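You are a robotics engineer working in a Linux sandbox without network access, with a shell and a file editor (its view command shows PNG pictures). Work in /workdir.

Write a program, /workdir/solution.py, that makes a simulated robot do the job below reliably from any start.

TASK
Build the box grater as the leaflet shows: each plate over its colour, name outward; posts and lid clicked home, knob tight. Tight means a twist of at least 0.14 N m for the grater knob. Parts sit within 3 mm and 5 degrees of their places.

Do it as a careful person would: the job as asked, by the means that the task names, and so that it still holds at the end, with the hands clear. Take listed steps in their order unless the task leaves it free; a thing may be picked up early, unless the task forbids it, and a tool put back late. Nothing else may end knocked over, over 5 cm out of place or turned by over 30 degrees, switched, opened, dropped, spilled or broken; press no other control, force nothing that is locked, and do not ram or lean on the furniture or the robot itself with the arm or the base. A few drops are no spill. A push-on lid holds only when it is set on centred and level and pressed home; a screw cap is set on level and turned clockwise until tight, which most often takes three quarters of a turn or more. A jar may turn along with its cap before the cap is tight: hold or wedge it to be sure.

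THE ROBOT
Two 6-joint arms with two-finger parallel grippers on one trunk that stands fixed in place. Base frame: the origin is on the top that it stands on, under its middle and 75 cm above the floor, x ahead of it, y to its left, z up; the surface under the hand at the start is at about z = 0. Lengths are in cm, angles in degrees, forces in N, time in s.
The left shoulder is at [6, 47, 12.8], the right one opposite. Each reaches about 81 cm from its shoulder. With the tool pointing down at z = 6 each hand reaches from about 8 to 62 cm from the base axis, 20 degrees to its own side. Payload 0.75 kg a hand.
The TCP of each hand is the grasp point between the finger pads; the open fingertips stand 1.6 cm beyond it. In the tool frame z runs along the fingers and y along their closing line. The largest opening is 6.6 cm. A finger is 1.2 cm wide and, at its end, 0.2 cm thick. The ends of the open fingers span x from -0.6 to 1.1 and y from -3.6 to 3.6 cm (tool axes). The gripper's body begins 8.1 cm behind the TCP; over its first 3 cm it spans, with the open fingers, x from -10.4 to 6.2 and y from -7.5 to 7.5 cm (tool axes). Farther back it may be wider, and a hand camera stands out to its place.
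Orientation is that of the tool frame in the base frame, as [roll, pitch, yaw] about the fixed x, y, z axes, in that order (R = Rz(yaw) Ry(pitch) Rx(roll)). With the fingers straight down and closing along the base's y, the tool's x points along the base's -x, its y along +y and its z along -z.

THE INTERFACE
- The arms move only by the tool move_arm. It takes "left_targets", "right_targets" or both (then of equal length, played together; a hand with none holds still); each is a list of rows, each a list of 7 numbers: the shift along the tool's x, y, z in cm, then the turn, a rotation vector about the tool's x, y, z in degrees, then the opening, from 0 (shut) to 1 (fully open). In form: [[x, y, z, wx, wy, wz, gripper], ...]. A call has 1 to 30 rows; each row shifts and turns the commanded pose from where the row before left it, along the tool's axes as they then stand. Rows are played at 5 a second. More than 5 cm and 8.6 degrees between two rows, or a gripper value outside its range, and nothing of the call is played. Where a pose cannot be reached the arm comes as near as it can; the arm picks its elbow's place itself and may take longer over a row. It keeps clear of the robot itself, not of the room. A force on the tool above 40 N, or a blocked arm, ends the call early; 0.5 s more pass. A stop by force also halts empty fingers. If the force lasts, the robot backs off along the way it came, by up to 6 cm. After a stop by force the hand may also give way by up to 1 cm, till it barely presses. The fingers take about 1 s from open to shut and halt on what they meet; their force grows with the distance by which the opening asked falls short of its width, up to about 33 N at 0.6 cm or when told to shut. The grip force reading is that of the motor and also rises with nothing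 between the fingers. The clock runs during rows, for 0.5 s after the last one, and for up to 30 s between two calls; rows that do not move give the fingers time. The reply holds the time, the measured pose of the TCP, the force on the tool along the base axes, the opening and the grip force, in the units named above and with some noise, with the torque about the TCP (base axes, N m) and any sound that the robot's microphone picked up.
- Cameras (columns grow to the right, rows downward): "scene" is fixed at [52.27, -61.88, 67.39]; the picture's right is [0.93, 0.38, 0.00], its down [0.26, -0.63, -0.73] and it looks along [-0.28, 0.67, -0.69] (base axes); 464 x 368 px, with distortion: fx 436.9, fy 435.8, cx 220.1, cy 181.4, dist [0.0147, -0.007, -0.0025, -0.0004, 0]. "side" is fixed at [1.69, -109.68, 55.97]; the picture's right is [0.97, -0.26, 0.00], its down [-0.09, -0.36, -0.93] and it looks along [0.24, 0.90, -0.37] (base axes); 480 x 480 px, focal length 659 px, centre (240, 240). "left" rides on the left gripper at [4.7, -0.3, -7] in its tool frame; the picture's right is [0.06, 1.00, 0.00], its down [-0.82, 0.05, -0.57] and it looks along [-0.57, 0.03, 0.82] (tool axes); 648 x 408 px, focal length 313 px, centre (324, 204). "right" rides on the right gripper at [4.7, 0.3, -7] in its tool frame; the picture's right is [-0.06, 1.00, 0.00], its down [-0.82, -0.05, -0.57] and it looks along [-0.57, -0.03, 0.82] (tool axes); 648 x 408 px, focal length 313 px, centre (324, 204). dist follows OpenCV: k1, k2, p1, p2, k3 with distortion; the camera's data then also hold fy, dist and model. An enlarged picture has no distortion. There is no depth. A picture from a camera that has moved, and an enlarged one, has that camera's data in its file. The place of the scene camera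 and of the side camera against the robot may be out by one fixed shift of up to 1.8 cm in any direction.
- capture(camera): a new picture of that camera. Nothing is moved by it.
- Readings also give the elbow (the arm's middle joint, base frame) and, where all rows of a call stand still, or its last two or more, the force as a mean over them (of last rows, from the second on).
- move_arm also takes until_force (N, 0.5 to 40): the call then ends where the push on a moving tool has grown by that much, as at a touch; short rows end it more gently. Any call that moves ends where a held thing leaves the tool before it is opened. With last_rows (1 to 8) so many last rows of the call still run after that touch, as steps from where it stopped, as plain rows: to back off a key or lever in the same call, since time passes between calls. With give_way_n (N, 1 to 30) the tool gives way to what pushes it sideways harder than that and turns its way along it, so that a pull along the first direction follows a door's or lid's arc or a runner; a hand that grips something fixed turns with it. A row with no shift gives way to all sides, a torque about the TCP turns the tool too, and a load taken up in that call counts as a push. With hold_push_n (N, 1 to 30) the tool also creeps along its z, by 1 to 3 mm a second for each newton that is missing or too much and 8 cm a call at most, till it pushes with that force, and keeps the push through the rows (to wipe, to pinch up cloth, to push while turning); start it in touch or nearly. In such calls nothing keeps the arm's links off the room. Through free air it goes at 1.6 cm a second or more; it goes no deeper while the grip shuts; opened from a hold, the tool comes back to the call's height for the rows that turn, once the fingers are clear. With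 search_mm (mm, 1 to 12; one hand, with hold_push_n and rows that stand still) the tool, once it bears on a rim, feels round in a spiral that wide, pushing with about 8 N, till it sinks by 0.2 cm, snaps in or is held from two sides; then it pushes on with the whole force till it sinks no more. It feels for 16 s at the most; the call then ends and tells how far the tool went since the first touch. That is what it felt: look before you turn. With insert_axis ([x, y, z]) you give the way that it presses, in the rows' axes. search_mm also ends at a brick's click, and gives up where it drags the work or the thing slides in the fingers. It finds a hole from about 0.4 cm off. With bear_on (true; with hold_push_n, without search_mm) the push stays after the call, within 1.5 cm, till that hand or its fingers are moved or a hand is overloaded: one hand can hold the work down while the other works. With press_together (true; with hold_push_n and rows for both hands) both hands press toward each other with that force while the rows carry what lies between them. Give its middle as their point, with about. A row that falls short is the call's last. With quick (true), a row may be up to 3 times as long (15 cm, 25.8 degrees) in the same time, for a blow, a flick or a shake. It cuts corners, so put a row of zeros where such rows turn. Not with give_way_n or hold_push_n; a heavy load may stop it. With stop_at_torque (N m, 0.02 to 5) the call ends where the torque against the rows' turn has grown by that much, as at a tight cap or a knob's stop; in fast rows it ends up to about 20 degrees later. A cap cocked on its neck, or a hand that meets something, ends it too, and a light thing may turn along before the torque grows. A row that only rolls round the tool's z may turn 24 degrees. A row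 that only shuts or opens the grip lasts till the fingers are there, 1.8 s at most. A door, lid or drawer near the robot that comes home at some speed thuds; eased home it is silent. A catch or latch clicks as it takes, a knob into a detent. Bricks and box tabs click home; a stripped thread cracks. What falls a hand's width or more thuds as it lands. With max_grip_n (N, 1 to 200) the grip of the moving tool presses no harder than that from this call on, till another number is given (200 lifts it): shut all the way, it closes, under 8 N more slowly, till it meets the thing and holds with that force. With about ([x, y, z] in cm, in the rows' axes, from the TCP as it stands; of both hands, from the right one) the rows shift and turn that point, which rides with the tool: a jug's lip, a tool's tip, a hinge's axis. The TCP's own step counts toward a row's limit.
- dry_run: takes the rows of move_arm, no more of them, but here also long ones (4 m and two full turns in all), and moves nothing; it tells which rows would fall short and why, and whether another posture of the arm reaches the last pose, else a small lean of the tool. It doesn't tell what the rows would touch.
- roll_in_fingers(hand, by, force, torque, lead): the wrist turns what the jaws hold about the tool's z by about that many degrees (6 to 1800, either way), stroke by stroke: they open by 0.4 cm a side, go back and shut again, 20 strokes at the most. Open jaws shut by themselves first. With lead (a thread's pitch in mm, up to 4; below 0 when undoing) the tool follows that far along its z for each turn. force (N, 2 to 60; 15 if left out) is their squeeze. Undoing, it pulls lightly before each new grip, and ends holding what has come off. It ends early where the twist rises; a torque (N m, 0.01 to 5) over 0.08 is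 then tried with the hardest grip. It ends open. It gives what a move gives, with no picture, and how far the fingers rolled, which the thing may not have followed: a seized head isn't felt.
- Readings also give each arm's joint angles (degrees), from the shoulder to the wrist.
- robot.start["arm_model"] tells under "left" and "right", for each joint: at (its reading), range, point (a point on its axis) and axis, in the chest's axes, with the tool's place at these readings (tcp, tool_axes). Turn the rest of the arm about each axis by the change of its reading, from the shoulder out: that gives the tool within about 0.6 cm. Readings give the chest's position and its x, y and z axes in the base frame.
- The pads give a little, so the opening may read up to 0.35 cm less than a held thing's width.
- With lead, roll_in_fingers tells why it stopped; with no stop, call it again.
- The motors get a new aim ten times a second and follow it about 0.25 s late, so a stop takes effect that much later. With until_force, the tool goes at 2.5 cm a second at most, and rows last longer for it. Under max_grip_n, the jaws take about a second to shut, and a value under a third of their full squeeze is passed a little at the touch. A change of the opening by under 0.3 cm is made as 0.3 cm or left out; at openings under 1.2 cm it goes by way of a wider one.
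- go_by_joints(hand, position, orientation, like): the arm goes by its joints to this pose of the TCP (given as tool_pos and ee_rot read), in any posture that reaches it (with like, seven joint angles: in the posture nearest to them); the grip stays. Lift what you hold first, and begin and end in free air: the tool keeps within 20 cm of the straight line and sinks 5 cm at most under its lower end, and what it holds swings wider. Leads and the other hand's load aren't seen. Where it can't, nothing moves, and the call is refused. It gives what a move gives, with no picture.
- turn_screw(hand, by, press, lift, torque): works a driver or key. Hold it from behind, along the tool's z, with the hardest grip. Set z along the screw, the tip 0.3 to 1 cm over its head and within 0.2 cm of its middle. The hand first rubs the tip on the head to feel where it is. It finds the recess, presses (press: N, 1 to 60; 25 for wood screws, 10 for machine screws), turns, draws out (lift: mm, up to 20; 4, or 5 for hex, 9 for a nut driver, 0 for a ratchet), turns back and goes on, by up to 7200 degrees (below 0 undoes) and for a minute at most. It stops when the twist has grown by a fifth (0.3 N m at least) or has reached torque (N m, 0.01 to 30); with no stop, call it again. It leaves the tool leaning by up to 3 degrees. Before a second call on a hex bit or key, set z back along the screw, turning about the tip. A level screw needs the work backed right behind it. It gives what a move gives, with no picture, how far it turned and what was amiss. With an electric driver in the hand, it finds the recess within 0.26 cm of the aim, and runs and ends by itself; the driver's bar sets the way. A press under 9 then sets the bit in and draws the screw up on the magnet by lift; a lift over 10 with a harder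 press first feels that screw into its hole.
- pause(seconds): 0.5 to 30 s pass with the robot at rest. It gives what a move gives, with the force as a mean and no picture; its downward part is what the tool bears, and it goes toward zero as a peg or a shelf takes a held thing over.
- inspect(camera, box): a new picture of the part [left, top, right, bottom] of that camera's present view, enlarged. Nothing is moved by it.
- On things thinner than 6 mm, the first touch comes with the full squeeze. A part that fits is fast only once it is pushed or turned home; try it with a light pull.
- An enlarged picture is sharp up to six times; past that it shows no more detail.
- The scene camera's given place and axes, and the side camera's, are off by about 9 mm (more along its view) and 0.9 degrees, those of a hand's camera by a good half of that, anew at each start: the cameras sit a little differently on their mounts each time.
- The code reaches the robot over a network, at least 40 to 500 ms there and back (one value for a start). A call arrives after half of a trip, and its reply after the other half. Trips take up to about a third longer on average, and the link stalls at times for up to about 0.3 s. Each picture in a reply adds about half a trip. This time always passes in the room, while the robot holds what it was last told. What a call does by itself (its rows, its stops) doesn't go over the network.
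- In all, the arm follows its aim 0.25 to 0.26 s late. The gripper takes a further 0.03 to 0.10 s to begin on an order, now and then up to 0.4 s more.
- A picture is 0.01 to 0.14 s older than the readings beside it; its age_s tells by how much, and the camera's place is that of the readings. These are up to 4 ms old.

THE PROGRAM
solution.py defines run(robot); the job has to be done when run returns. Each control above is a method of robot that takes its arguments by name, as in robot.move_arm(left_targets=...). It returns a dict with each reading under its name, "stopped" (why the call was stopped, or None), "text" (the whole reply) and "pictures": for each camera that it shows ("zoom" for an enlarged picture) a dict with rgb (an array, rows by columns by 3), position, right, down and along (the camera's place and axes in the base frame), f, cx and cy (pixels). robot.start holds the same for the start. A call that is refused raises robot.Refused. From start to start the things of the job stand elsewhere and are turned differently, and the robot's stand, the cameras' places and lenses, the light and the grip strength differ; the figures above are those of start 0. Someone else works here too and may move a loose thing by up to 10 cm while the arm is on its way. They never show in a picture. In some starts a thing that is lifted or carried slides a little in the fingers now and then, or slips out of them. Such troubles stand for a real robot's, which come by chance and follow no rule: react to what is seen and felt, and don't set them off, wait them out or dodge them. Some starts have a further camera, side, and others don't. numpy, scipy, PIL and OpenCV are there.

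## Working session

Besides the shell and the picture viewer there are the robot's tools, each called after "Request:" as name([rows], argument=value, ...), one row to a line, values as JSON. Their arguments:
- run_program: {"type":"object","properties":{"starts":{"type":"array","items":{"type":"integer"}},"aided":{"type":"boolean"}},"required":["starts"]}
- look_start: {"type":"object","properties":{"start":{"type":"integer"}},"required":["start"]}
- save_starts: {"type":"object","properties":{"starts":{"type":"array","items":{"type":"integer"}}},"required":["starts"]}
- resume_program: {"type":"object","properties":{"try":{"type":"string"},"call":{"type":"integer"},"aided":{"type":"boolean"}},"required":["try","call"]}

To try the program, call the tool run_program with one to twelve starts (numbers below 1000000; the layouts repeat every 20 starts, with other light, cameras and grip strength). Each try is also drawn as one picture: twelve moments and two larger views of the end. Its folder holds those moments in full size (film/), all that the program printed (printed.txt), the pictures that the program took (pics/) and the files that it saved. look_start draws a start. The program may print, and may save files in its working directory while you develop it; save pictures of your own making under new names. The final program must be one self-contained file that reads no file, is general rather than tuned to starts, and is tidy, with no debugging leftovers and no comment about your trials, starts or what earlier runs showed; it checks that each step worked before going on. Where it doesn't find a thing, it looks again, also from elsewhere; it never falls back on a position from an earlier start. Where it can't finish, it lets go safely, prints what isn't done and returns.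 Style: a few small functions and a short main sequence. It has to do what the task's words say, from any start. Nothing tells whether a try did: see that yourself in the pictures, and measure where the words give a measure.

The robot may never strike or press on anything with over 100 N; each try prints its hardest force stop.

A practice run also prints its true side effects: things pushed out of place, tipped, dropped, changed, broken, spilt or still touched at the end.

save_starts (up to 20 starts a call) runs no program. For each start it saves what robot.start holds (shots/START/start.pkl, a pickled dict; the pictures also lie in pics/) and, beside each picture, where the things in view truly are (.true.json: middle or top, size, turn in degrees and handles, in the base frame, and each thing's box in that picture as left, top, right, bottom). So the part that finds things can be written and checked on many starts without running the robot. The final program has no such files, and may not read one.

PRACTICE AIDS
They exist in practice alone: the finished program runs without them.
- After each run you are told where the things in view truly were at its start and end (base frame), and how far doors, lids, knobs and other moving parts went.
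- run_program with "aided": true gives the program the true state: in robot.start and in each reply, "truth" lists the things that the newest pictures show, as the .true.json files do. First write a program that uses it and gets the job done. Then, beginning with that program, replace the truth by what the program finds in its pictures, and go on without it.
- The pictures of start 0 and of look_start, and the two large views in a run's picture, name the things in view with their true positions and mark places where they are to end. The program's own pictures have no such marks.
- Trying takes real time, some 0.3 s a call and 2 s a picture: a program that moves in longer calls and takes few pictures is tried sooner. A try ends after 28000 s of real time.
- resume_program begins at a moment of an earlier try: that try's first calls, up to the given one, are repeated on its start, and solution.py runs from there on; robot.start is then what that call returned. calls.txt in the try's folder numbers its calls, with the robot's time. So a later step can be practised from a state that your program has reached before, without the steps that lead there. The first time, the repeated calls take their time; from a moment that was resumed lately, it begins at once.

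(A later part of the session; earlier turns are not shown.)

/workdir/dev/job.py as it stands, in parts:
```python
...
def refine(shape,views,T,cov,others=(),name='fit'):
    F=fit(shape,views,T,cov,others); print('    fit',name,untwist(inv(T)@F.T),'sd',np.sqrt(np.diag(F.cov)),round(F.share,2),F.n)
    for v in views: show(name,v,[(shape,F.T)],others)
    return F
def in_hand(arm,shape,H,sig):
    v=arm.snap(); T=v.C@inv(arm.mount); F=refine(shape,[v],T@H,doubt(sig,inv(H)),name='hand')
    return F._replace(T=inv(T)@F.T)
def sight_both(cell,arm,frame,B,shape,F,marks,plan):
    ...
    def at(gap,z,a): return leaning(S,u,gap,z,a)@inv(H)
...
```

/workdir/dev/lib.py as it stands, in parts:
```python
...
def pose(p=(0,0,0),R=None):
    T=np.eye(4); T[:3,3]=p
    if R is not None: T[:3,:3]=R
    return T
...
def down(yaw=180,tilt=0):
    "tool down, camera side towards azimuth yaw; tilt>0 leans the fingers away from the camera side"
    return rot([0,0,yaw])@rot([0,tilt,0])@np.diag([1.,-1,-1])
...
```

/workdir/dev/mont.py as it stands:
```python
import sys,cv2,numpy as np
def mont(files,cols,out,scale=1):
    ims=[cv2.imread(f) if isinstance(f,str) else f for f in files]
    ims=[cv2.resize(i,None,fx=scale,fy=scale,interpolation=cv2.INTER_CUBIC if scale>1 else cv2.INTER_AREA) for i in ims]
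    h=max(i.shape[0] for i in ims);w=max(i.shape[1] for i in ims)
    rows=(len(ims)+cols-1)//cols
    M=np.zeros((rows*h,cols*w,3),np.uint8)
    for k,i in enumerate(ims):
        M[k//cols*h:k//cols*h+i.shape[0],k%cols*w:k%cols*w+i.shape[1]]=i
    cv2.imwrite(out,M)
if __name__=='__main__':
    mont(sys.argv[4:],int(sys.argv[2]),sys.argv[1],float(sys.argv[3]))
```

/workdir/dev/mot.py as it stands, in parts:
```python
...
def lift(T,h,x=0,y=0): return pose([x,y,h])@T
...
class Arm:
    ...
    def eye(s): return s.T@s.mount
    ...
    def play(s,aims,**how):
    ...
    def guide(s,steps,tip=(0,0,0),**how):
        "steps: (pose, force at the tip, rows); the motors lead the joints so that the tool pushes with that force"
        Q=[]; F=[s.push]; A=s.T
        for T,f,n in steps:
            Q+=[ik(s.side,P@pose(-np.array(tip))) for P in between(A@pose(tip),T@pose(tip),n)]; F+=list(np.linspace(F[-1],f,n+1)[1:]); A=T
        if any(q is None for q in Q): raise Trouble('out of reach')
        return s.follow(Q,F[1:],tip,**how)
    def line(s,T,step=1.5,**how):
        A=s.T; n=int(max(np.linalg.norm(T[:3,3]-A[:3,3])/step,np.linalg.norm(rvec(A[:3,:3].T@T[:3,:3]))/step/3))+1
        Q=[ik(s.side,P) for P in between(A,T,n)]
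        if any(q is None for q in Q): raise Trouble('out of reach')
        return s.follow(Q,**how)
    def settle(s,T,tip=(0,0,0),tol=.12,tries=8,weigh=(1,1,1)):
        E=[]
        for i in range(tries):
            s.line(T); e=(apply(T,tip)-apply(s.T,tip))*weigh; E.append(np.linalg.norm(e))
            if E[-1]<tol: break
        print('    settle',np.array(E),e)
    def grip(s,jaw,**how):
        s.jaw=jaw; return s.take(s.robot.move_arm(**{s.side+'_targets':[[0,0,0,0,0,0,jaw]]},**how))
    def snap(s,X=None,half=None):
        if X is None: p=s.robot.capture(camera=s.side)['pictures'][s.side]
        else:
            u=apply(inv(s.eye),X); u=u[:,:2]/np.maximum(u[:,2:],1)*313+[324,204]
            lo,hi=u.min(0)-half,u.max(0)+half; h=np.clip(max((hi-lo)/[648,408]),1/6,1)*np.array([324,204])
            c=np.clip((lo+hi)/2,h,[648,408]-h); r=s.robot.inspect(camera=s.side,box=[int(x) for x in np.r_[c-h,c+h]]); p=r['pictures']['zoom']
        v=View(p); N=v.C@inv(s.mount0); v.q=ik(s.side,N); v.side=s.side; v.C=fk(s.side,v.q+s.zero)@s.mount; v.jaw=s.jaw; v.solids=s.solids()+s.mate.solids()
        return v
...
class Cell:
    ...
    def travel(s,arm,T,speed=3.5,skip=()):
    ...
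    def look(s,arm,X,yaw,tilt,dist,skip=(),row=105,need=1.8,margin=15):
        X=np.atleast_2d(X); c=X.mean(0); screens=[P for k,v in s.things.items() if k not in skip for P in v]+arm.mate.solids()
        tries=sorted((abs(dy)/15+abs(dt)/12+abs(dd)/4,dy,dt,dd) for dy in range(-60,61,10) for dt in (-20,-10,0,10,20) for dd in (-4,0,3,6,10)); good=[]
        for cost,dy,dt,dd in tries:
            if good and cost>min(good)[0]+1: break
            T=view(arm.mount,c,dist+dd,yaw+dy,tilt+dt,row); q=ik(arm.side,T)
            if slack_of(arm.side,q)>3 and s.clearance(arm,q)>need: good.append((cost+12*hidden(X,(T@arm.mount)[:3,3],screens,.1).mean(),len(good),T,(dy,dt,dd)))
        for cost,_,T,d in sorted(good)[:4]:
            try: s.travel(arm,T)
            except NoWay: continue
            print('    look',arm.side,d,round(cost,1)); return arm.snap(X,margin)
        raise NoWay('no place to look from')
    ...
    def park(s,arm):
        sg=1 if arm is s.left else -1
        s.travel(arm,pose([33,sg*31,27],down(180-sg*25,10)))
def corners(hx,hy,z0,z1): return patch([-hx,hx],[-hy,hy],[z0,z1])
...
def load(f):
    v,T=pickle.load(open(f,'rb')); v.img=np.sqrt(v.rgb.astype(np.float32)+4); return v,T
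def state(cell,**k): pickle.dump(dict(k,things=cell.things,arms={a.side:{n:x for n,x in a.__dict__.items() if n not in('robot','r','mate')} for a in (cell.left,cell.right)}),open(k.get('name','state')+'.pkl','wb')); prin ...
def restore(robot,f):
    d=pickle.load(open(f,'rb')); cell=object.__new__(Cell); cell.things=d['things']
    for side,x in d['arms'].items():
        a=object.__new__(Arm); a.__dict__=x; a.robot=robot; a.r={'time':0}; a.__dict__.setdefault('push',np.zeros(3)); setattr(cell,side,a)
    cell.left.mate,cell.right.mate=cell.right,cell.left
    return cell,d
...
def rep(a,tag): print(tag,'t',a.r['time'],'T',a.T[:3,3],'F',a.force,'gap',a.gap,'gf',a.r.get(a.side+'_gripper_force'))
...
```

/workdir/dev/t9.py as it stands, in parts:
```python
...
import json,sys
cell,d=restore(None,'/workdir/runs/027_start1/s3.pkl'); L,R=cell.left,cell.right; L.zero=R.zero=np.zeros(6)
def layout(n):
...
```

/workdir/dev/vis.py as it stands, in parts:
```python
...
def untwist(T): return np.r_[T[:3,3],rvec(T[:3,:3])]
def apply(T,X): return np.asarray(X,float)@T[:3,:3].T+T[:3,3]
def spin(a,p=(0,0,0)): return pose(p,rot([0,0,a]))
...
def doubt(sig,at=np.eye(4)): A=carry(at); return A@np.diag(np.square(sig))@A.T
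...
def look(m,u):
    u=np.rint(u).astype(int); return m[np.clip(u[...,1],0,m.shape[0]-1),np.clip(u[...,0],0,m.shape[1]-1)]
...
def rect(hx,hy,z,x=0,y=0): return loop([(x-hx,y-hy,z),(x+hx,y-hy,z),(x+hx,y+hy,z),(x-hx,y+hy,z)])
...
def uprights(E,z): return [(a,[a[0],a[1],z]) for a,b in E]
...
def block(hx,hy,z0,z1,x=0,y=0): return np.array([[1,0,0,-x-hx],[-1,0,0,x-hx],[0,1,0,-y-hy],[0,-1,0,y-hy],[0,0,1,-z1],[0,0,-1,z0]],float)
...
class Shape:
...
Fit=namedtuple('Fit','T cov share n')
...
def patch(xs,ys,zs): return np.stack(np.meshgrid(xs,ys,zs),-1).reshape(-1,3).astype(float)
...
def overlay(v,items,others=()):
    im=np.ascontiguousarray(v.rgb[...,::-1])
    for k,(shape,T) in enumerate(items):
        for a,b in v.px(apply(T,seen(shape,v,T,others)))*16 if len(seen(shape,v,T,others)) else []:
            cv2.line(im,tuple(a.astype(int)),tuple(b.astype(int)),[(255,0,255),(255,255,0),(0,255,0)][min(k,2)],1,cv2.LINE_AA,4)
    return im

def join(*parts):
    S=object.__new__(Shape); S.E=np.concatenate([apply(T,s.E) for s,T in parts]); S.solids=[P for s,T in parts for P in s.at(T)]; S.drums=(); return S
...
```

```bash
cd /workdir/dev; cat > t10.py <<'E'
from t9 import *
def best(B,k,lean=0):
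    S=B@spin(90*k)@pose([4.5,0,17.7]); out=[]
    for yaw in (90,270):
        for tilt in range(0,66,5):
            q=ik('right',S@pose([0,0,11.8],down(yaw,tilt)))
            if q is not None: out.append((min(q[2]-25,(75.5-q[0])*4,(126-q[4])*2,175-abs(q[5])),yaw,tilt,int(q[0]),int(q[2]),int(q[4])))
    return max(out) if out else (-99,)
for c in ((31,-12),(26,-12),(31,-7),(26,-7),(33.4,-6.2),(31,-2),(26,-2),(26.2,-.8)):
    print(c,[ (round(b[0]),)+b[1:] for k in range(4) for b in [best(spin(0,[*c,0]),k)]])
    for dy in (0,-3):
        r=max((min(best(spin(a,[c[0]+dx,c[1]+dy,0]),k)[0] for k in range(4)),a,dx) for a in range(-25,26,5) for dx in (-3,0,3))
        r2=max((min(best(spin(a,[c[0]+dx,c[1]+dy,0]),k)[0] for k in range(4)),a,dx) for a in range(-45,46,5) for dx in (-3,0,3))
        print('    dy',dy,np.array(r),np.array(r2))
E
python3 t10.py; python3 -c "
import pickle;s=pickle.load(open('/workdir/shots/1/start.pkl','rb'))
for j in s['arm_model']['right']['joints'] if 'joints' in s['arm_model']['right'] else s['arm_model']['right'].items(): print(j)"
```

```text
(31, -12) [(78, 270, 65, 29, 102, 58), (33, 90, 25, 67, 59, 93), (92, 90, 65, 39, 116, 50), (56, 270, 25, 61, 82, 86)]
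    dy 0 [46.23 25.    3.  ] [46.23 25.    3.  ]
    dy -3 [54.42 25.    3.  ] [54.42 25.    3.  ]
(26, -12) [(86, 270, 65, 34, 111, 54), (30, 90, 10, 67, 55, 104), (98, 90, 65, 47, 122, 43), (54, 270, 10, 61, 79, 97)]
    dy 0 [37.93 25.    3.  ] [42.34 45.    3.  ]
    dy -3 [45.35 25.    3.  ] [48.74 40.    3.  ]
(31, -7) [(72, 270, 65, 36, 96, 53), (17, 90, 30, 71, 44, 97), (86, 90, 65, 46, 110, 43), (43, 270, 20, 62, 67, 93)]
    dy 0 [34.61 25.    3.  ] [36.21 30.    3.  ]
    dy -3 [41.27 25.    3.  ] [42.1 30.   3. ]
(26, -7) [(80, 270, 65, 41, 105, 48), (11, 90, 15, 71, 36, 109), (83, 90, 65, 54, 116, 36), (42, 270, 10, 65, 67, 100)]
    dy 0 [22.2 25.   3. ] [30.96 45.    3.  ]
    dy -3 [33.51 25.    3.  ] [37.47 45.    3.  ]
(33.4, -6.2) [(66, 270, 65, 35, 90, 54), (18, 90, 35, 70, 42, 94), (81, 90, 65, 44, 106, 45), (44, 270, 30, 64, 70, 86)]
    dy 0 [32.72 25.    3.  ] [32.72 25.    3.  ]
    dy -3 [41.79 20.    3.  ] [41.79 20.    3.  ]
(31, -2) [(64, 270, 65, 42, 88, 48), (-3, 90, 40, 76, 24, 101), (78, 90, 65, 52, 103, 38), (31, 270, 25, 67, 56, 95)]
    dy 0 [20.22 25.    3.  ] [22.53 30.    3.  ]
    dy -3 [28.24 25.    3.  ] [31.55 30.    3.  ]
(26, -2) [(72, 270, 65, 47, 97, 43), (-19, 90, 35, 80, 25, 106), (62, 90, 65, 60, 108, 31), (26, 270, 10, 67, 51, 105)]
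    dy 0 [ 7.84 25.    3.  ] [17.5 45.   3. ]
    dy -3 [18.16 25.    3.  ] [24.22 45.    3.  ]
(26.2, -0.8) [(70, 270, 65, 48, 95, 42), (-25, 90, 40, 81, 19, 105), (59, 90, 65, 60, 106, 31), (21, 270, 15, 70, 50, 103)]
    dy 0 [ 4.32 25.    3.  ] [11.51 40.    3.  ]
    dy -3 [14.12 25.    3.  ] [22.31 45.    3.  ]
('at', [41.38, 10.23, 0.0, 78.11, 0.06, 92.97, 41.02])
('range', [[-175.0, 175.0], [-104.0, 70.0], [0.0, 0.0], [2.0, 178.0], [-175.0, 175.0], [-105.0, 126.0], [-175.0, 175.0]])
('point', [[6.0, -47.0, -4.8], [6.0, -47.0, 0.0], [6.0, -47.0, 0.0], [14.4, -39.6, 28.47], [29.4, -26.39, 29.05], [36.9, -19.78, 29.34], [36.71, -19.93, 18.87]])
('axis', [[0.0, 0.0, 1.0], [-0.6611, 0.7503, 0.0], [0.0, 0.0, 0.0], [-0.6611, 0.7503, 0.0], [0.75, 0.6608, 0.029], [-0.6611, 0.7503, 0.0011], [-0.0178, -0.0143, -0.9997]])
('slides', [False, False, False, False, False, False, False])
('tcp', [36.55, -20.06, 9.37])
('tool_axes', [[-0.9998, -0.0054, 0.0171], [-0.0057, 0.9999, -0.0142], [-0.017, -0.0143, -0.9998]])
```

```bash
cd /workdir; cat >> dev/job.py <<'E'
PLATE=Shape(rect(.57,3.22,12.97)+uprights(rect(.57,3.22,12.97),10.85)+[rect(.58,3.22,10.83)[i] for i in (1,3)]+uprights(rect(.18,3.93,12.9),0)+rect(.18,3.93,.02)
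  +[e for y in (-3.6,3.6) for e in rect(.18,.33,12.95,0,y)],[block(.56,3.2,10.85,12.95),block(.17,3.92,.03,12.9)],piece=1.6)
POSTS=[pose([x,y,1.4]) for x,y in ((-4.5,-4.5),(4.5,-4.5),(-4.5,4.5),(4.5,4.5))]
FRAME=join((BASE,I4),*[(POST,T) for T in POSTS])
E
cat > solution.py <<'E'
import sys; sys.path.insert(0,'/workdir/dev')
from job import *
def run(robot):
    cell,d=restore(robot,'/workdir/runs/027_start1/s3.pkl'); L,R=cell.left,cell.right; B=d['B']
    for k in ('plates','posts'): cell.things.pop(k,0)
    PL={c:spin(178,[x,y,.8]) for c,x,y in (('orange',26.5,-30),('yellow',32.5,-30.3),('red',38.5,-30.5),('blue',44.5,-30.8))}
    for c in PL: cell.things[c]=[block(.7,3.95,0,13)@inv(PL[c])]
    cell.park(L); c='blue'; P=PL[c]; G=pose([0,0,12],down(270,10)); R.jaw=.6
    oth=[s for k in PL if k!=c for s in PLATE.at(PL[k])]+[block(12,5,0,2.8,35.5,-30.4)]
    cell.travel(R,lift(P@G,5)); v=R.snap(); P=refine(PLATE,[v],P@pose([0,0,12]),np.eye(6)*1e-6,oth,'x').T@pose([0,0,-12]) if 0 else refine(PLATE,[v],P,doubt([.4,.3,.1,1,3,2],pose([0,0,12])),oth,'plate').T
    print(untwist(P)); R.settle(P@G); R.grip(0); rep(R,'grip'); H=inv(R.T)@P; del cell.things[c]
    R.line(lift(R.T,3.5),step=.6); R.load=np.c_[apply(H,patch([0],[-2.8,0,2.8],[1,3.5,6,8.5,11])),[1.3]*15]
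    F=in_hand(R,PLATE,H,[.3,.08,.3,.5,3,.5]); S=B@pose([4.5,0,17.4])
    cell.travel(R,lift(S,3)@inv(F.T))
    state(cell,B=B,H=F.T,cov=F.cov,PL=PL,name='s4')
    for p in ((60,45,22),(130,45,22),(90,60,16)):
        v=cell.look(L,apply(S,corners(1,5,-2,6)),*p,skip=('base',))
        B2=refine(FRAME,[v],B,doubt([.3,.3,.1,.3,.3,1.5]),PLATE.at(R.T@F.T),'frame').T
        refine(PLATE,[v],R.T@F.T,doubt([.3,.3,.3,2,1,1],pose([0,0,12])),FRAME.at(B2),'held')
    cell.park(L)
    for rep_ in range(2):
        R.settle(lift(S,3)@inv(F.T),F.T[:3,3])
        for k,z in enumerate((2.6,2.2,1.8,1.4,1)):
            T=lift(S,z)@inv(F.T); q=ik('right',T)
            if k==0: R.line(T,rest=False)
            else: u=R.aim+q-R.q; R.play([u,u])
            print(untwist(inv(lift(S,z))@R.T@F.T),'dq',R.q-q,'lead',R.aim-R.read)
E
```

```text
(no output)
```

Request:
resume_program(try="027_start1", call=146)

```text
start 1: the program ran to its end; ended at 414 s after 38 calls; force stops 0; side effects: gr fine is still touched; picture: runs/028_start1/film.png
truly, at the start (base frame, cm): grater base middle [31.0, -12.0, 1.5], turned -90.0 degrees; coarse grating plate middle [38.5, -30.5, 7.3], turned -92.0 degrees; medium grating plate middle [26.5, -30.0, 7.3], turned -92.0 degrees; fine grating plate middle [44.5, -30.8, 7.3], turned -92.0 degrees; zest grating plate middle [32.5, -30.3, 7.3], turned -92.0 degrees; grooved post middle [43.0, 17.1, 8.8], turned -90.0 degrees; grooved post middle [43.0, 12.1, 8.8], turned -90.0 degrees; grooved post middle [43.0, 7.1, 8.8], turned -90.0 degrees; grooved post middle [43.0, 2.1, 8.8], turned -90.0 degrees; grater lid middle [31.3, 15.0, 3.0], turned -171.0 degrees; grater knob middle [43.7, 29.5, 1.9], turned -2.0 degrees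; grater frame board middle [34.5, 9.6, 1.4], turned -90.0 degrees; grater plate board middle [35.6, -34.4, 1.4], turned -92.0 degrees; grater leaflet middle [61.6, -14.1, 13.3], turned -89.0 degrees; checked towel middle [64.1, 35.4, 1.9], its own corners [[60.2, 45.6, 0.1], [54.9, 36.1, 0.1], [71.9, 30.1, 1.0], [72.2, 33.5, 0.1]], 22% lying open
truly, at the end (base frame, cm): grater base middle [31.0, -11.7, 1.5], turned -90.0 degrees; coarse grating plate middle [38.5, -30.5, 7.3], turned -92.0 degrees; medium grating plate middle [26.5, -30.0, 7.3], turned -92.0 degrees; fine grating plate middle [35.3, -11.7, 25.0], turned 90.0 degrees; zest grating plate middle [32.5, -30.3, 7.3], turned -92.0 degrees; grooved post middle [26.5, -16.2, 9.4], turned -90.0 degrees; grooved post middle [35.5, -16.2, 9.4], turned -90.0 degrees; grooved post middle [26.5, -7.2, 9.4], turned -89.0 degrees; grooved post middle [35.5, -7.2, 9.4], turned -89.0 degrees; grater lid middle [31.3, 15.0, 3.0], turned -171.0 degrees; grater knob middle [43.7, 29.5, 1.9], turned -2.0 degrees; grater leaflet middle [61.6, -14.1, 13.3], turned -89.0 degrees; grater frame board middle [34.5, 9.6, 1.4], turned -90.0 degrees; grater plate board middle [35.6, -34.4, 1.4], turned -92.0 degrees; checked towel middle [64.1, 35.4, 1.9], its own corners [[60.2, 45.6, 0.1], [54.9, 36.1, 0.1], [71.9, 30.1, 1.0], [72.2, 33.5, 0.1]], 22% lying open
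    fit plate [-0.15  0.1  -0.05 -0.17  1.75 -0.51] sd [0.1  0.16 0.07 0.63 0.46 0.21] 1.0 37
[ 44.65 -30.9    0.75  -2.71  -0.22 177.47]
    settle [0.14 0.13 0.09] [ 0.03  0.07 -0.04]
grip t 353.2 T [ 44.27 -30.99  12.78] F [0.  0.2 0.5] gap 1.09 gf 25.5
    fit hand [-0.19 -0.18 -0.09 -0.07  0.96  0.33] sd [0.03 0.17 0.06 0.58 0.16 0.18] 1.0 43
STATE s4 time 366.3
    look left (10, 0, 0) 0.7
    fit frame [-0.03 -0.01 -0.06  0.12 -0.08  0.1 ] sd [0.02 0.04 0.02 0.1  0.08 0.07] 0.99 162
    fit held [-0.18  0.09  0.14  0.36  0.05 -0.11] sd [0.11 0.3  0.16 0.81 0.4  0.37] 1.0 20
    look left (0, 0, 0) 0.0
    fit frame [ 0.   -0.05  0.01  0.01  0.   -0.03] sd [0.05 0.05 0.03 0.13 0.13 0.14] 1.0 87
    fit held [-0.12  0.19  0.2  -0.25 -0.26 -0.98] sd [0.17 0.18 0.13 0.62 0.66 0.64] 1.0 18
    look left (0, 0, 3) 0.8
    fit frame [-0.06 -0.05 -0.02  0.03 -0.05 -0.06] sd [0.03 0.06 0.02 0.12 0.11 0.11] 1.0 87
    fit held [-0.19  0.13 -0.04  0.3   0.03  0.42] sd [0.01 0.48 0.09 1.9  0.27 0.17] 1.0 19
    settle [0.27 0.09] [-0.04 -0.06  0.04]
[-0.01 -0.01  0.06  0.19 -0.09  0.18] dq [-0.05 -0.29  0.37  0.09 -0.25 -0.22] lead [-0.01 -1.48 -0.6  -0.06  0.22 -0.18]
[ 0.05 -0.09  0.23 -0.11 -0.08  0.08] dq [-0.03  0.28 -0.94 -0.1   0.7  -0.09] lead [ 0.02 -1.77  0.35  0.04 -0.48 -0.09]
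[ 0.06  0.02 -0.22 -0.12  0.09 -0.12] dq [-0.03  0.12  0.26 -0.03 -0.24  0.06] lead [ 0.05 -1.89  0.09  0.08 -0.24 -0.15]
[-0.   -0.05  0.04 -0.02 -0.02 -0.22] dq [-0.01 -0.09  0.06 -0.06  0.01  0.19] lead [ 0.05 -1.8   0.02  0.14 -0.25 -0.34]
[ 0.01 -0.01  0.03  0.16 -0.14 -0.2 ] dq [-0.01 -0.31  0.43 -0.03 -0.35  0.14] lead [ 0.07 -1.48 -0.41  0.17  0.1  -0.48]
    settle [0.18 0.22 0.25 0.22 0.14 0.26 0.11] [-0.04  0.04  0.1 ]
[ 0.09  0.06  0.01  0.09 -0.18 -0.05] dq [ 0.03  0.   -0.01 -0.09 -0.19  0.01] lead [-0.08 -1.65 -0.32  0.21  0.15 -0.35]
[-0.12 -0.02  0.05 -0.01  0.11  0.23] dq [ 0.03 -0.07  0.01  0.11  0.16 -0.14] lead [-0.11 -1.58 -0.33  0.1  -0.01 -0.21]
[-0.02  0.13 -0.02  0.18  0.08  0.07] dq [-0.    0.11 -0.11  0.2  -0.07 -0.01] lead [-0.11 -1.68 -0.22 -0.09  0.06 -0.2 ]
[ 0.13 -0.02  0.03 -0.04 -0.22 -0.15] dq [ 0.    0.04 -0.12 -0.21 -0.05  0.07] lead [-0.12 -1.73 -0.1   0.12  0.11 -0.28]
[ 0.04 -0.09  0.01 -0.23 -0.02 -0.19] dq [ 0.02  0.13 -0.24 -0.2   0.25  0.17] lead [-0.14 -1.85  0.14  0.32 -0.14 -0.45]
```

```bash
cd /workdir/runs/028_start1; ls dbg*jpg; python3 ../../dev/mont.py /workdir/dev/m1.png 2 1 dbg001_plate.jpg dbg002_hand.jpg dbg003_frame.jpg dbg004_held.jpg dbg006_held.jpg dbg008_held.jpg; grep -n "" calls.txt | sed -n '146,165p' | tr '\n' ';'
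```

```text
dbg001_plate.jpg
dbg002_hand.jpg
dbg003_frame.jpg
dbg004_held.jpg
dbg005_frame.jpg
dbg006_held.jpg
dbg007_frame.jpg
dbg008_held.jpg
146:146 330.9 s move_arm;147:147 335.7 s move_arm;148:148 342.5 s move_arm;149:149 345.9 s move_arm;150:150 346.2 s capture;151:151 348.7 s move_arm;152:152 350.3 s move_arm;153:153 351.9 s move_arm;154:154 353.2 s move_arm;155:155 355.9 s move_arm;156:156 356.2 s capture;157:157 363.3 s move_arm;158:158 366.3 s move_arm;159:159 371.0 s move_arm;160:160 371.3 s inspect;161:161 377.7 s move_arm;162:162 378.0 s inspect;163:163 381.8 s move_arm;164:164 382.1 s inspect;165:165 386.9 s move_arm;
```

View /workdir/dev/m1.png

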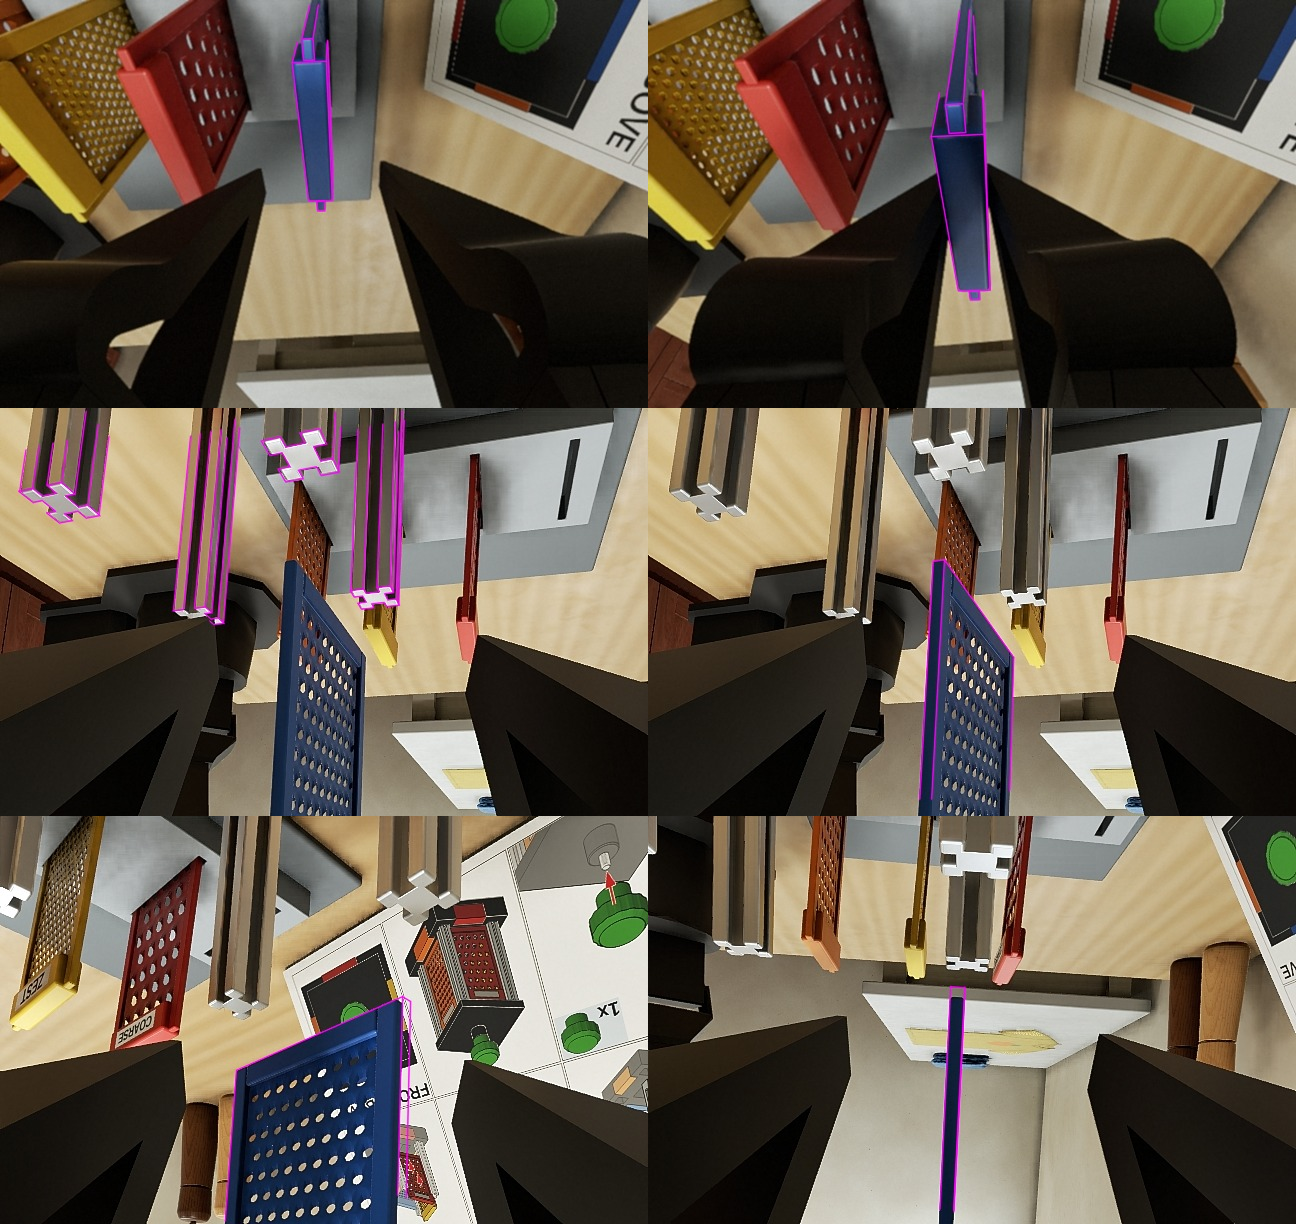

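```bash
cd /workdir/dev; cat > t11.py <<'E'
from job import *
V=[load(f'/workdir/runs/028_start1/dbg00{k}_held.pkl') for k in (4,6,8)]
Fr=[load(f'/workdir/runs/028_start1/dbg00{k}_frame.pkl')[1][0] for k in (3,5,7)]
views=[v for v,_ in V]
for v,G in zip(views,Fr): v.C=Fr[0]@inv(G)@v.C
T=V[0][1][0]
for w in (3.93,3.85,3.75,3.65):
    S=Shape(uprights(rect(.18,w,12.9),0)+rect(.18,w,.02),[block(.17,w-.01,.03,12.9)],piece=1.6)
    F=fit(S,views,T,doubt([.3,.3,.3,2,1,1],pose([0,0,12])),FRAME.at(Fr[0])); print(w,untwist(inv(Fr[0])@F.T),F.share,F.n)
    if w==3.75:
        ims=[]
        for v in views:
            u=v.px(apply(F.T,[0,0,1.5])).astype(int); a=np.clip(u-[110,100],0,None)
            ims+=[v.rgb[a[1]:a[1]+200,a[0]:a[0]+220,::-1],overlay(v,[(S,F.T)])[a[1]:a[1]+200,a[0]:a[0]+220]]
from mont import mont
mont(ims[0::2]+ims[1::2],3,'m1.png',2.2)
E
python3 t11.py
```

```text
3.93 [ 4.24  0.21 20.53  0.17  0.27  0.5 ] 1.0 56
3.85 [ 4.23  0.26 20.53  0.11  0.11  0.26] 1.0 51
3.75 [ 4.18  0.36 20.53  0.07  0.05 -0.59] 0.98 50
3.65 [ 4.25  0.48 20.53  0.18  0.43  0.93] 1.0 57
```

View /workdir/dev/m1.png

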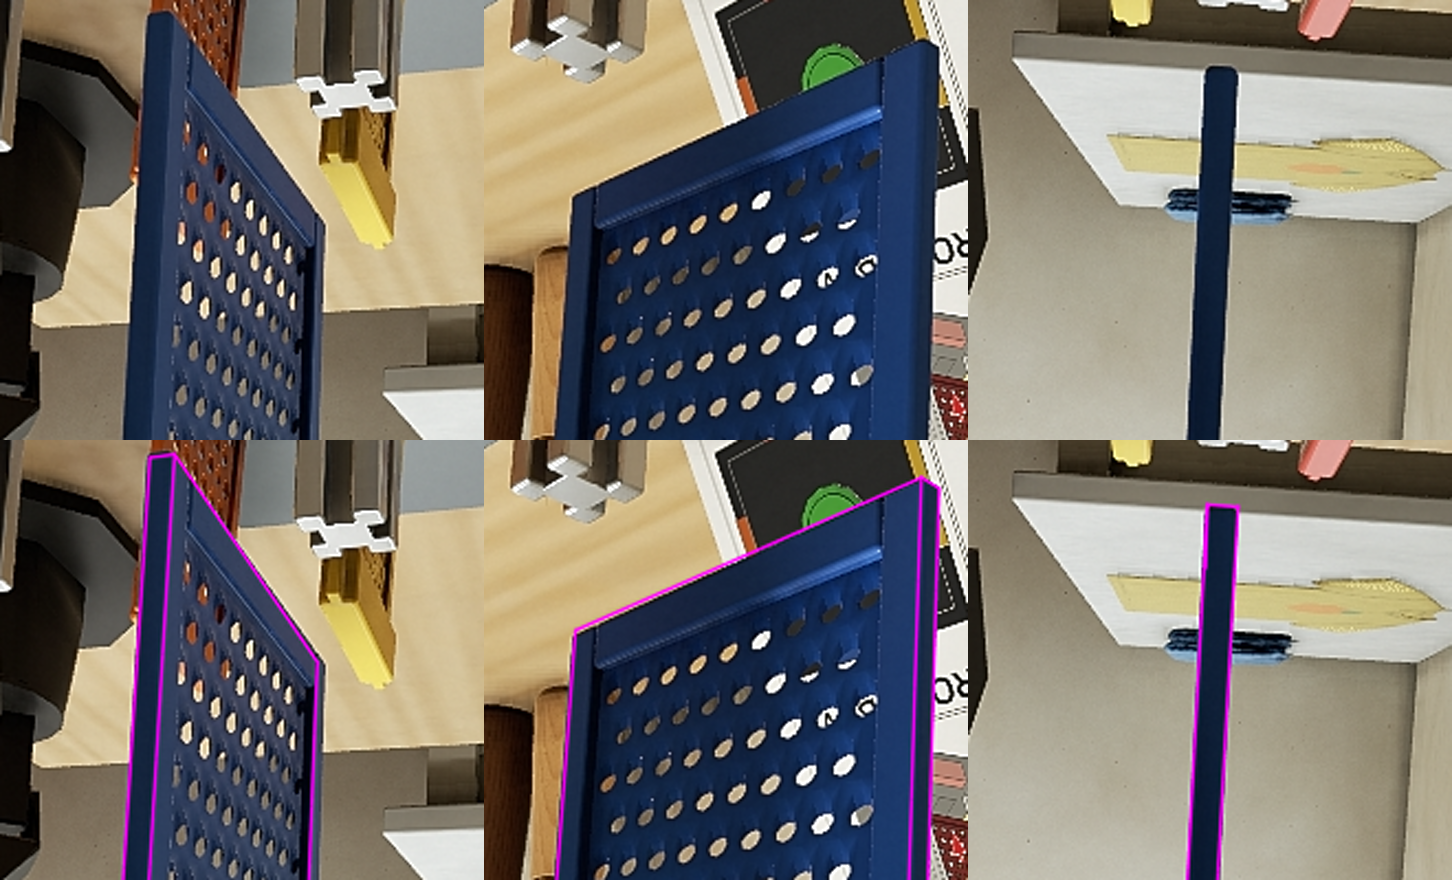

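```bash
cd /workdir; cat > solution.py <<'E'
import sys; sys.path.insert(0,'/workdir/dev')
from job import *
def run(robot):
    cell,d=restore(robot,'/workdir/runs/028_start1/s4.pkl'); L,R=cell.left,cell.right; B=d['B']; H=d['H']
    def sight():
        S=B@pose([4.5,0,17.4]); R.line(lift(S,1)@inv(H))
        return sight_both(cell,R,FRAME,B,PLATE,Fit(H,doubt([.1,.1,.1,1.5,.7,.5],pose([0,0,12])),1,1),apply(S,corners(1,5,-2,6)),[(60,45,22),(130,45,22)][::way])
    way=1; B,H=sight()
    for phi,y0,y1 in ((0,0,0),(2.5,-.17,.25),(0,0,0),(2.5,-.17,.25)):
        S=B@pose([4.5,0,17.4]); print('PHI',phi)
        def at(y,z): return S@pose([0,3.95+y,z],rot([-phi,0,0]))@pose([0,-3.95,0])@inv(H)
        tip=apply(H,[0,0,0]); out=[]
        for k in range(6):
            for i in range(6):
                R.line(at(y0,.3)); e=untwist(inv(at(y0,.3)@H)@R.T@H)
                if abs(e[0])<.07 and abs(e[1])<.08 and e[2]>-.2: break
            R.guide([(at(y0,-.1),Z,1),(at(y1,-.9),Z,1)],tip,rest=False); x=untwist(inv(at(0,0)@H)@R.T@H)
            print(i,e[:3],'->',x,R.force)
            R.line(at(0,.5),step=.7)
        way=-way; B,H=sight()
E
sed -i "s/print('    settle'/0 and print('    settle'/; s/print('    look'/0 and print('    look'/" dev/mot.py; sed -i "s/,'sd',np.sqrt(np.diag(F.cov))//" dev/job.py
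```

```text
(no output)
```

Request:
resume_program(try="028_start1", call=158)

```text
start 1: the program ran to its end; ended at 619 s after 140 calls; force stops 0; side effects: gr fine is still touched; picture: runs/029_start1/film.png
truly, at the start (base frame, cm): grater base middle [31.0, -12.0, 1.5], turned -90.0 degrees; coarse grating plate middle [38.5, -30.5, 7.3], turned -92.0 degrees; medium grating plate middle [26.5, -30.0, 7.3], turned -92.0 degrees; fine grating plate middle [44.5, -30.8, 7.3], turned -92.0 degrees; zest grating plate middle [32.5, -30.3, 7.3], turned -92.0 degrees; grooved post middle [43.0, 17.1, 8.8], turned -90.0 degrees; grooved post middle [43.0, 12.1, 8.8], turned -90.0 degrees; grooved post middle [43.0, 7.1, 8.8], turned -90.0 degrees; grooved post middle [43.0, 2.1, 8.8], turned -90.0 degrees; grater lid middle [31.3, 15.0, 3.0], turned -171.0 degrees; grater knob middle [43.7, 29.5, 1.9], turned -2.0 degrees; grater frame board middle [34.5, 9.6, 1.4], turned -90.0 degrees; grater plate board middle [35.6, -34.4, 1.4], turned -92.0 degrees; grater leaflet middle [61.6, -14.1, 13.3], turned -89.0 degrees; checked towel middle [64.1, 35.4, 1.9], its own corners [[60.2, 45.6, 0.1], [54.9, 36.1, 0.1], [71.9, 30.1, 1.0], [72.2, 33.5, 0.1]], 22% lying open
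truly, at the end (base frame, cm): grater base middle [31.0, -11.7, 1.5], turned -90.0 degrees; coarse grating plate middle [38.5, -30.5, 7.3], turned -92.0 degrees; medium grating plate middle [26.5, -30.0, 7.3], turned -92.0 degrees; fine grating plate middle [35.6, -12.7, 25.1], turned 90.0 degrees; zest grating plate middle [32.5, -30.3, 7.3], turned -92.0 degrees; grooved post middle [26.5, -16.2, 9.4], turned -90.0 degrees; grooved post middle [35.5, -16.2, 9.4], turned -90.0 degrees; grooved post middle [26.5, -7.2, 9.4], turned -89.0 degrees; grooved post middle [35.5, -7.2, 9.4], turned -89.0 degrees; grater lid middle [31.3, 15.0, 3.0], turned -171.0 degrees; grater knob middle [43.7, 29.5, 1.9], turned -2.0 degrees; grater frame board middle [34.5, 9.6, 1.4], turned -90.0 degrees; grater leaflet middle [61.6, -14.1, 13.3], turned -89.0 degrees; grater plate board middle [35.6, -34.4, 1.4], turned -92.0 degrees
-0.06 -0.09] -> [ 0.02 -0.02 -0.84 -0.08  0.03 -0.08] [6.3 6.9 4.8]
3 [0.01 0.06 0.23] -> [ 0.04 -0.05 -0.9   0.01 -0.17  0.  ] [7.7 7.9 5.7]
0 [ 0.05 -0.05 -0.03] -> [ 0.02 -0.04 -0.85 -0.09 -0.06  0.21] [6.9 8.3 3.9]
0 [ 0.06 -0.06  0.01] -> [ 0.   -0.04 -0.94 -0.08  0.03 -0.07] [8.3 6.6 5.4]
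1 [ 0.03 -0.02  0.07] -> [ 0.03 -0.01 -0.93  0.01 -0.07 -0.08] [7.1 8.6 4.5]
    fit frame [ 0.06  0.    0.02  0.07 -0.04 -0.13] 1.0 85
    fit frame [-0.07  0.02 -0.07  0.07 -0.01  0.07] 0.99 149
    fit held [ 0.11  0.06  0.04  0.03 -0.03  0.07] 1.0 42
PHI 2.5
0 [-0.06 -0.04  0.21] -> [ 0.13  0.17 -0.98 -0.4  -0.15 -0.24] [ 1.3 -0.4  3.7]
3 [0.07 0.06 0.01] -> [ 0.12  0.18 -1.36 -0.4   0.24 -0.06] [4.  2.5 4.4]
2 [-0.06 -0.05 -0.  ] -> [ 0.05  0.14 -1.38 -0.3   0.23  0.05] [-0.3 -1.1 -0.9]
1 [-0.    0.02  0.03] -> [ 0.15  0.2  -1.01 -0.2   0.04 -0.1 ] [2.1 0.8 4.5]
2 [-0.02 -0.08  0.06] -> [ 0.08  0.2  -1.02  0.    0.13 -0.08] [ 2.1 -0.2  2.9]
1 [ 0.06 -0.07  0.01] -> [-0.2   0.95 -0.77  0.58 -0.53  0.62] [ 5.2  7.  10.5]
    fit frame [-0.05  0.   -0.11  0.06 -0.01  0.06] 1.0 149
    fit frame [ 0.05 -0.01  0.02  0.05 -0.   -0.1 ] 1.0 83
    fit held [-0.03  0.29 -0.13  0.68  0.22 -0.26] 0.7 47
PHI 0
0 [-0.03 -0.01 -0.  ] -> [-0.1   0.   -0.51  0.52 -0.26 -0.1 ] [6.8 7.5 7.1]
2 [ 0.02  0.02 -0.  ] -> [-0.03  0.05 -0.5   0.5  -0.45  0.27] [2.2 3.7 2.1]
3 [ 0.04 -0.02 -0.06] -> [-0.06 -0.07 -0.51  0.32 -0.25 -0.  ] [6.8 8.  7.1]
1 [ 0.   -0.02  0.05] -> [ 0.06  0.09 -0.52  0.41 -0.35  0.08] [6.5 6.  7.1]
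3 [ 0.02 -0.07  0.13] -> [ 0.09  0.15 -0.56  0.31 -0.25  0.19] [6.  7.6 7.3]
1 [ 0.02  0.03 -0.01] -> [ 0.01  0.07 -0.54  0.41 -0.25  0.2 ] [6.7 8.4 6.6]
    fit frame [ 0.13 -0.09 -0.02 -0.07 -0.02 -0.19] 1.0 91
    fit frame [-0.17  0.08 -0.07  0.05  0.01  0.2 ] 0.99 151
    fit held [ 0.24 -0.43 -0.02 -1.12 -0.32 -0.83] 0.76 42
PHI 2.5
1 [-0.06  0.   -0.19] -> [ 0.16  0.4  -0.98  0.14 -0.13  0.04] [2.9 2.6 6.2]
1 [0.07 0.04 0.18] -> [ 0.14  0.34 -1.05  0.04  0.08 -0.02] [4.2 4.4 6.6]
0 [ 0.04 -0.   -0.1 ] -> [ 0.    0.5  -1.15 -0.05  0.07  0.18] [5.7 6.  7.8]
5 [0.01 0.07 0.14] -> [ 0.08  0.37 -1.17 -0.06  0.08 -0.02] [4.8 4.2 5.7]
4 [ 0.    0.07 -0.03] -> [ 0.11  0.2  -0.94 -0.15  0.09 -0.13] [-1.3 -1.7 -0.3]
3 [-0.04 -0.06 -0.04] -> [ 0.07  0.55 -1.3  -0.06 -0.03  0.07] [4.4 5.8 6.2]
    fit frame [-0.15  0.07 -0.06  0.04  0.02  0.19] 0.99 172
    fit frame [ 0.09 -0.01  0.01  0.03 -0.03 -0.07] 1.0 87
    fit held [-0.21 -0.15 -0.16  0.08  1.14 -0.39] 0.87 45
```

```bash
cd /workdir/runs/029_start1; head -12 printed.txt; ls dbg*held.jpg; python3 ../../dev/mont.py /workdir/dev/m1.png 3 .7 $(ls dbg*held.jpg | tail -8)
```

```text
    fit frame [-0.08 -0.02 -0.1   0.04 -0.02  0.15] 1.0 159
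    fit frame [ 0.07 -0.04  0.02  0.05 -0.02 -0.14] 1.0 87
    fit held [-0.27  0.    0.09  0.09  0.1   0.33] 1.0 42
PHI 0
5 [0.15 0.05 0.08] -> [ 0.04  0.02 -0.82  0.11  0.03  0.23] [6.8 7.5 5.1]
1 [-0.07 -0.06 -0.09] -> [ 0.02 -0.02 -0.84 -0.08  0.03 -0.08] [6.3 6.9 4.8]
3 [0.01 0.06 0.23] -> [ 0.04 -0.05 -0.9   0.01 -0.17  0.  ] [7.7 7.9 5.7]
0 [ 0.05 -0.05 -0.03] -> [ 0.02 -0.04 -0.85 -0.09 -0.06  0.21] [6.9 8.3 3.9]
0 [ 0.06 -0.06  0.01] -> [ 0.   -0.04 -0.94 -0.08  0.03 -0.07] [8.3 6.6 5.4]
1 [ 0.03 -0.02  0.07] -> [ 0.03 -0.01 -0.93  0.01 -0.07 -0.08] [7.1 8.6 4.5]
    fit frame [ 0.06  0.    0.02  0.07 -0.04 -0.13] 1.0 85
    fit frame [-0.07  0.02 -0.07  0.07 -0.01  0.07] 0.99 149
dbg003_held.jpg
dbg004_held.jpg
dbg007_held.jpg
dbg008_held.jpg
dbg011_held.jpg
dbg012_held.jpg
dbg015_held.jpg
dbg016_held.jpg
dbg019_held.jpg
dbg020_held.jpg
```

View /workdir/dev/m1.png

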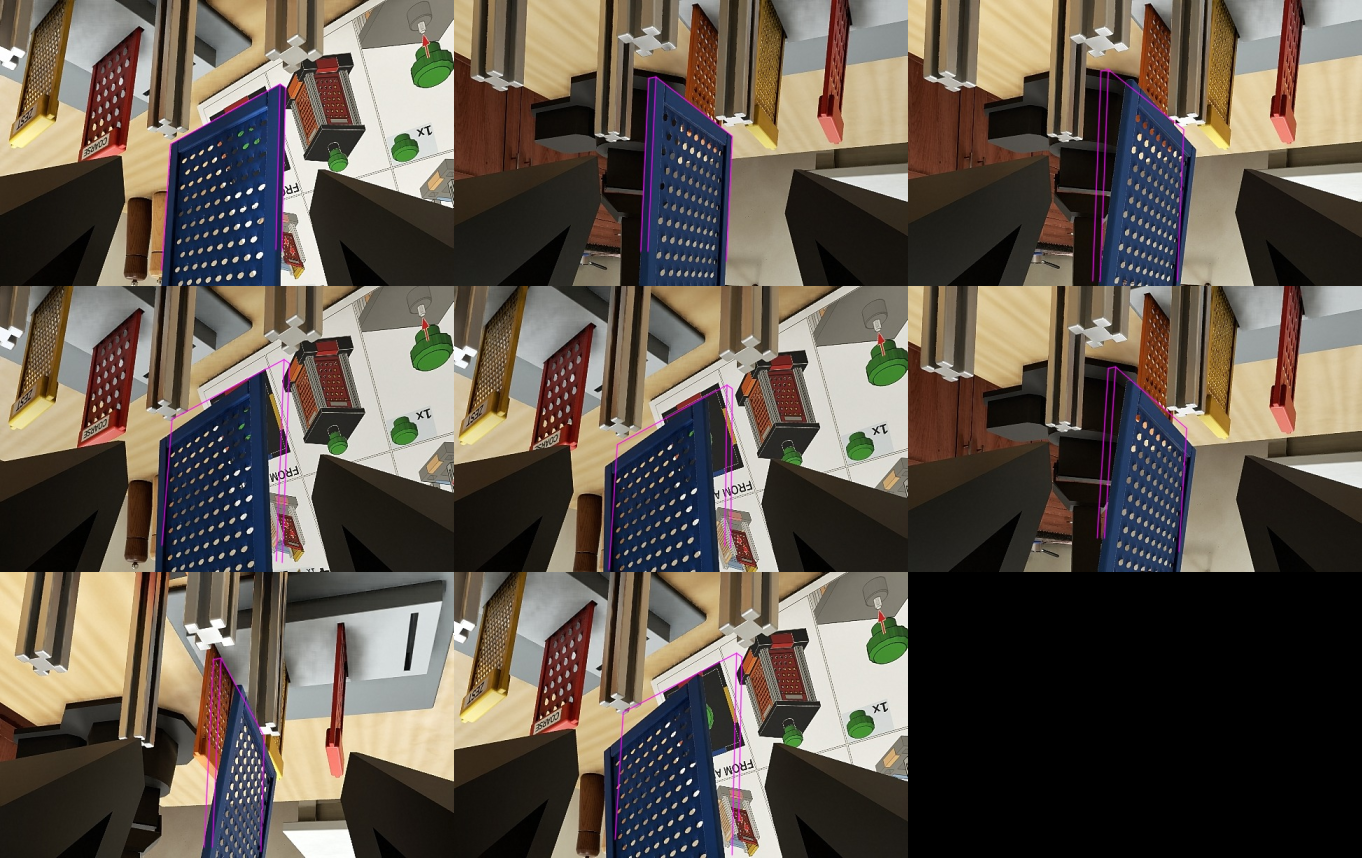

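```bash
cd /workdir; cat >> dev/job.py <<'E'
def slot_plate(cell,arm,S,H):
    tip=H[:3,3]; at=lambda z:lift(S,z)@inv(H); where=lambda:untwist(inv(S)@arm.T@H)
    for k in range(2):
        arm.settle(at(.3),tip,.09,weigh=(1,1,.3))
        arm.guide([(at(-.1),Z,1),(at(-.8),Z,1)],tip,rest=False); print('  tap',where(),arm.force)
        if where()[2]<-.5: break
        arm.line(at(.8))
    else: return False
    for z in (-2,-4,-7,-10,-13):
        arm.guide([(at(z),Z,4)],tip,rest=False); print('  slide',where(),arm.force)
    arm.guide([(at(-14.6),DOWN*2,4)],tip,rest=False); print('  end',where(),arm.force)
    arm.guide([(arm.T,Z,2)],tip); return True
E
cat > solution.py <<'E'
import sys; sys.path.insert(0,'/workdir/dev')
from job import *
def run(robot):
    cell,d=restore(robot,'/workdir/runs/028_start1/s4.pkl'); L,R=cell.left,cell.right; B=d['B']; H=d['H']; PL=d['PL']; frame=FRAME; parts=[(FRAME,I4)]
    for c,yaw,tilt in (('blue',270,10),('orange',270,10),('yellow',90,25),('red',90,10)):
        k=SIDES.index(c); slot=spin(90*k)@pose([4.5,0,17.4]); print('==',c)
        if c!='blue':
            P=PL.pop(c)@pose(R=rot([0,2.7,0])); G=pose([0,0,12],down(yaw,tilt)); R.jaw=.55
            oth=[s for k in PL if k!=c for s in PLATE.at(PL[k])]+[block(12,5,0,2.8,35.5,-30.4)]
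            cell.travel(R,lift(P@G,5)); v=R.snap(); P=refine(PLATE,[v],P,doubt([.4,.3,.1,1,3,2],pose([0,0,12])),oth,'plate').T
            R.settle(P@G); R.grip(0); H=inv(R.T)@P; del cell.things[c]
            R.line(lift(R.T,3.5),step=.6); R.load=np.c_[apply(H,patch([0],[-2.8,0,2.8],[1,3.5,6,8.5,11])),[1.3]*15]
            H=in_hand(R,PLATE,H,[.3,.08,.3,.5,3,.5]).T; cell.park(L)
            cell.travel(R,lift(B@slot,3)@inv(H))
        else: PL.pop(c)
        for attempt in range(3):
            S=B@slot; R.line(lift(S,1)@inv(H)); F=in_hand(R,PLATE,H,[.2,.08,.2,.5,4,.5])
            B,H=sight_both(cell,R,frame,B,PLATE,F._replace(cov=F.cov+doubt([.05,.05,.05,1,1,.3],pose([0,0,12]))),apply(S,corners(1,5,-2,6)),[(60,45,22),(130,45,22)])
            if slot_plate(cell,R,B@slot,H): break
        else: return
        R.load=np.zeros((0,4)); R.grip(.45); R.line(lift(R.T,5)); parts.append((PLATE,lift(slot,-14.4))); frame=join(*parts)
        cell.things['base']+=[block(.6,3.95,0,13)@inv(B@lift(slot,-14.4))]
    cell.park(R); cell.park(L)
    state(cell,B=B,name='s5')
E
```

```text
(no output)
```

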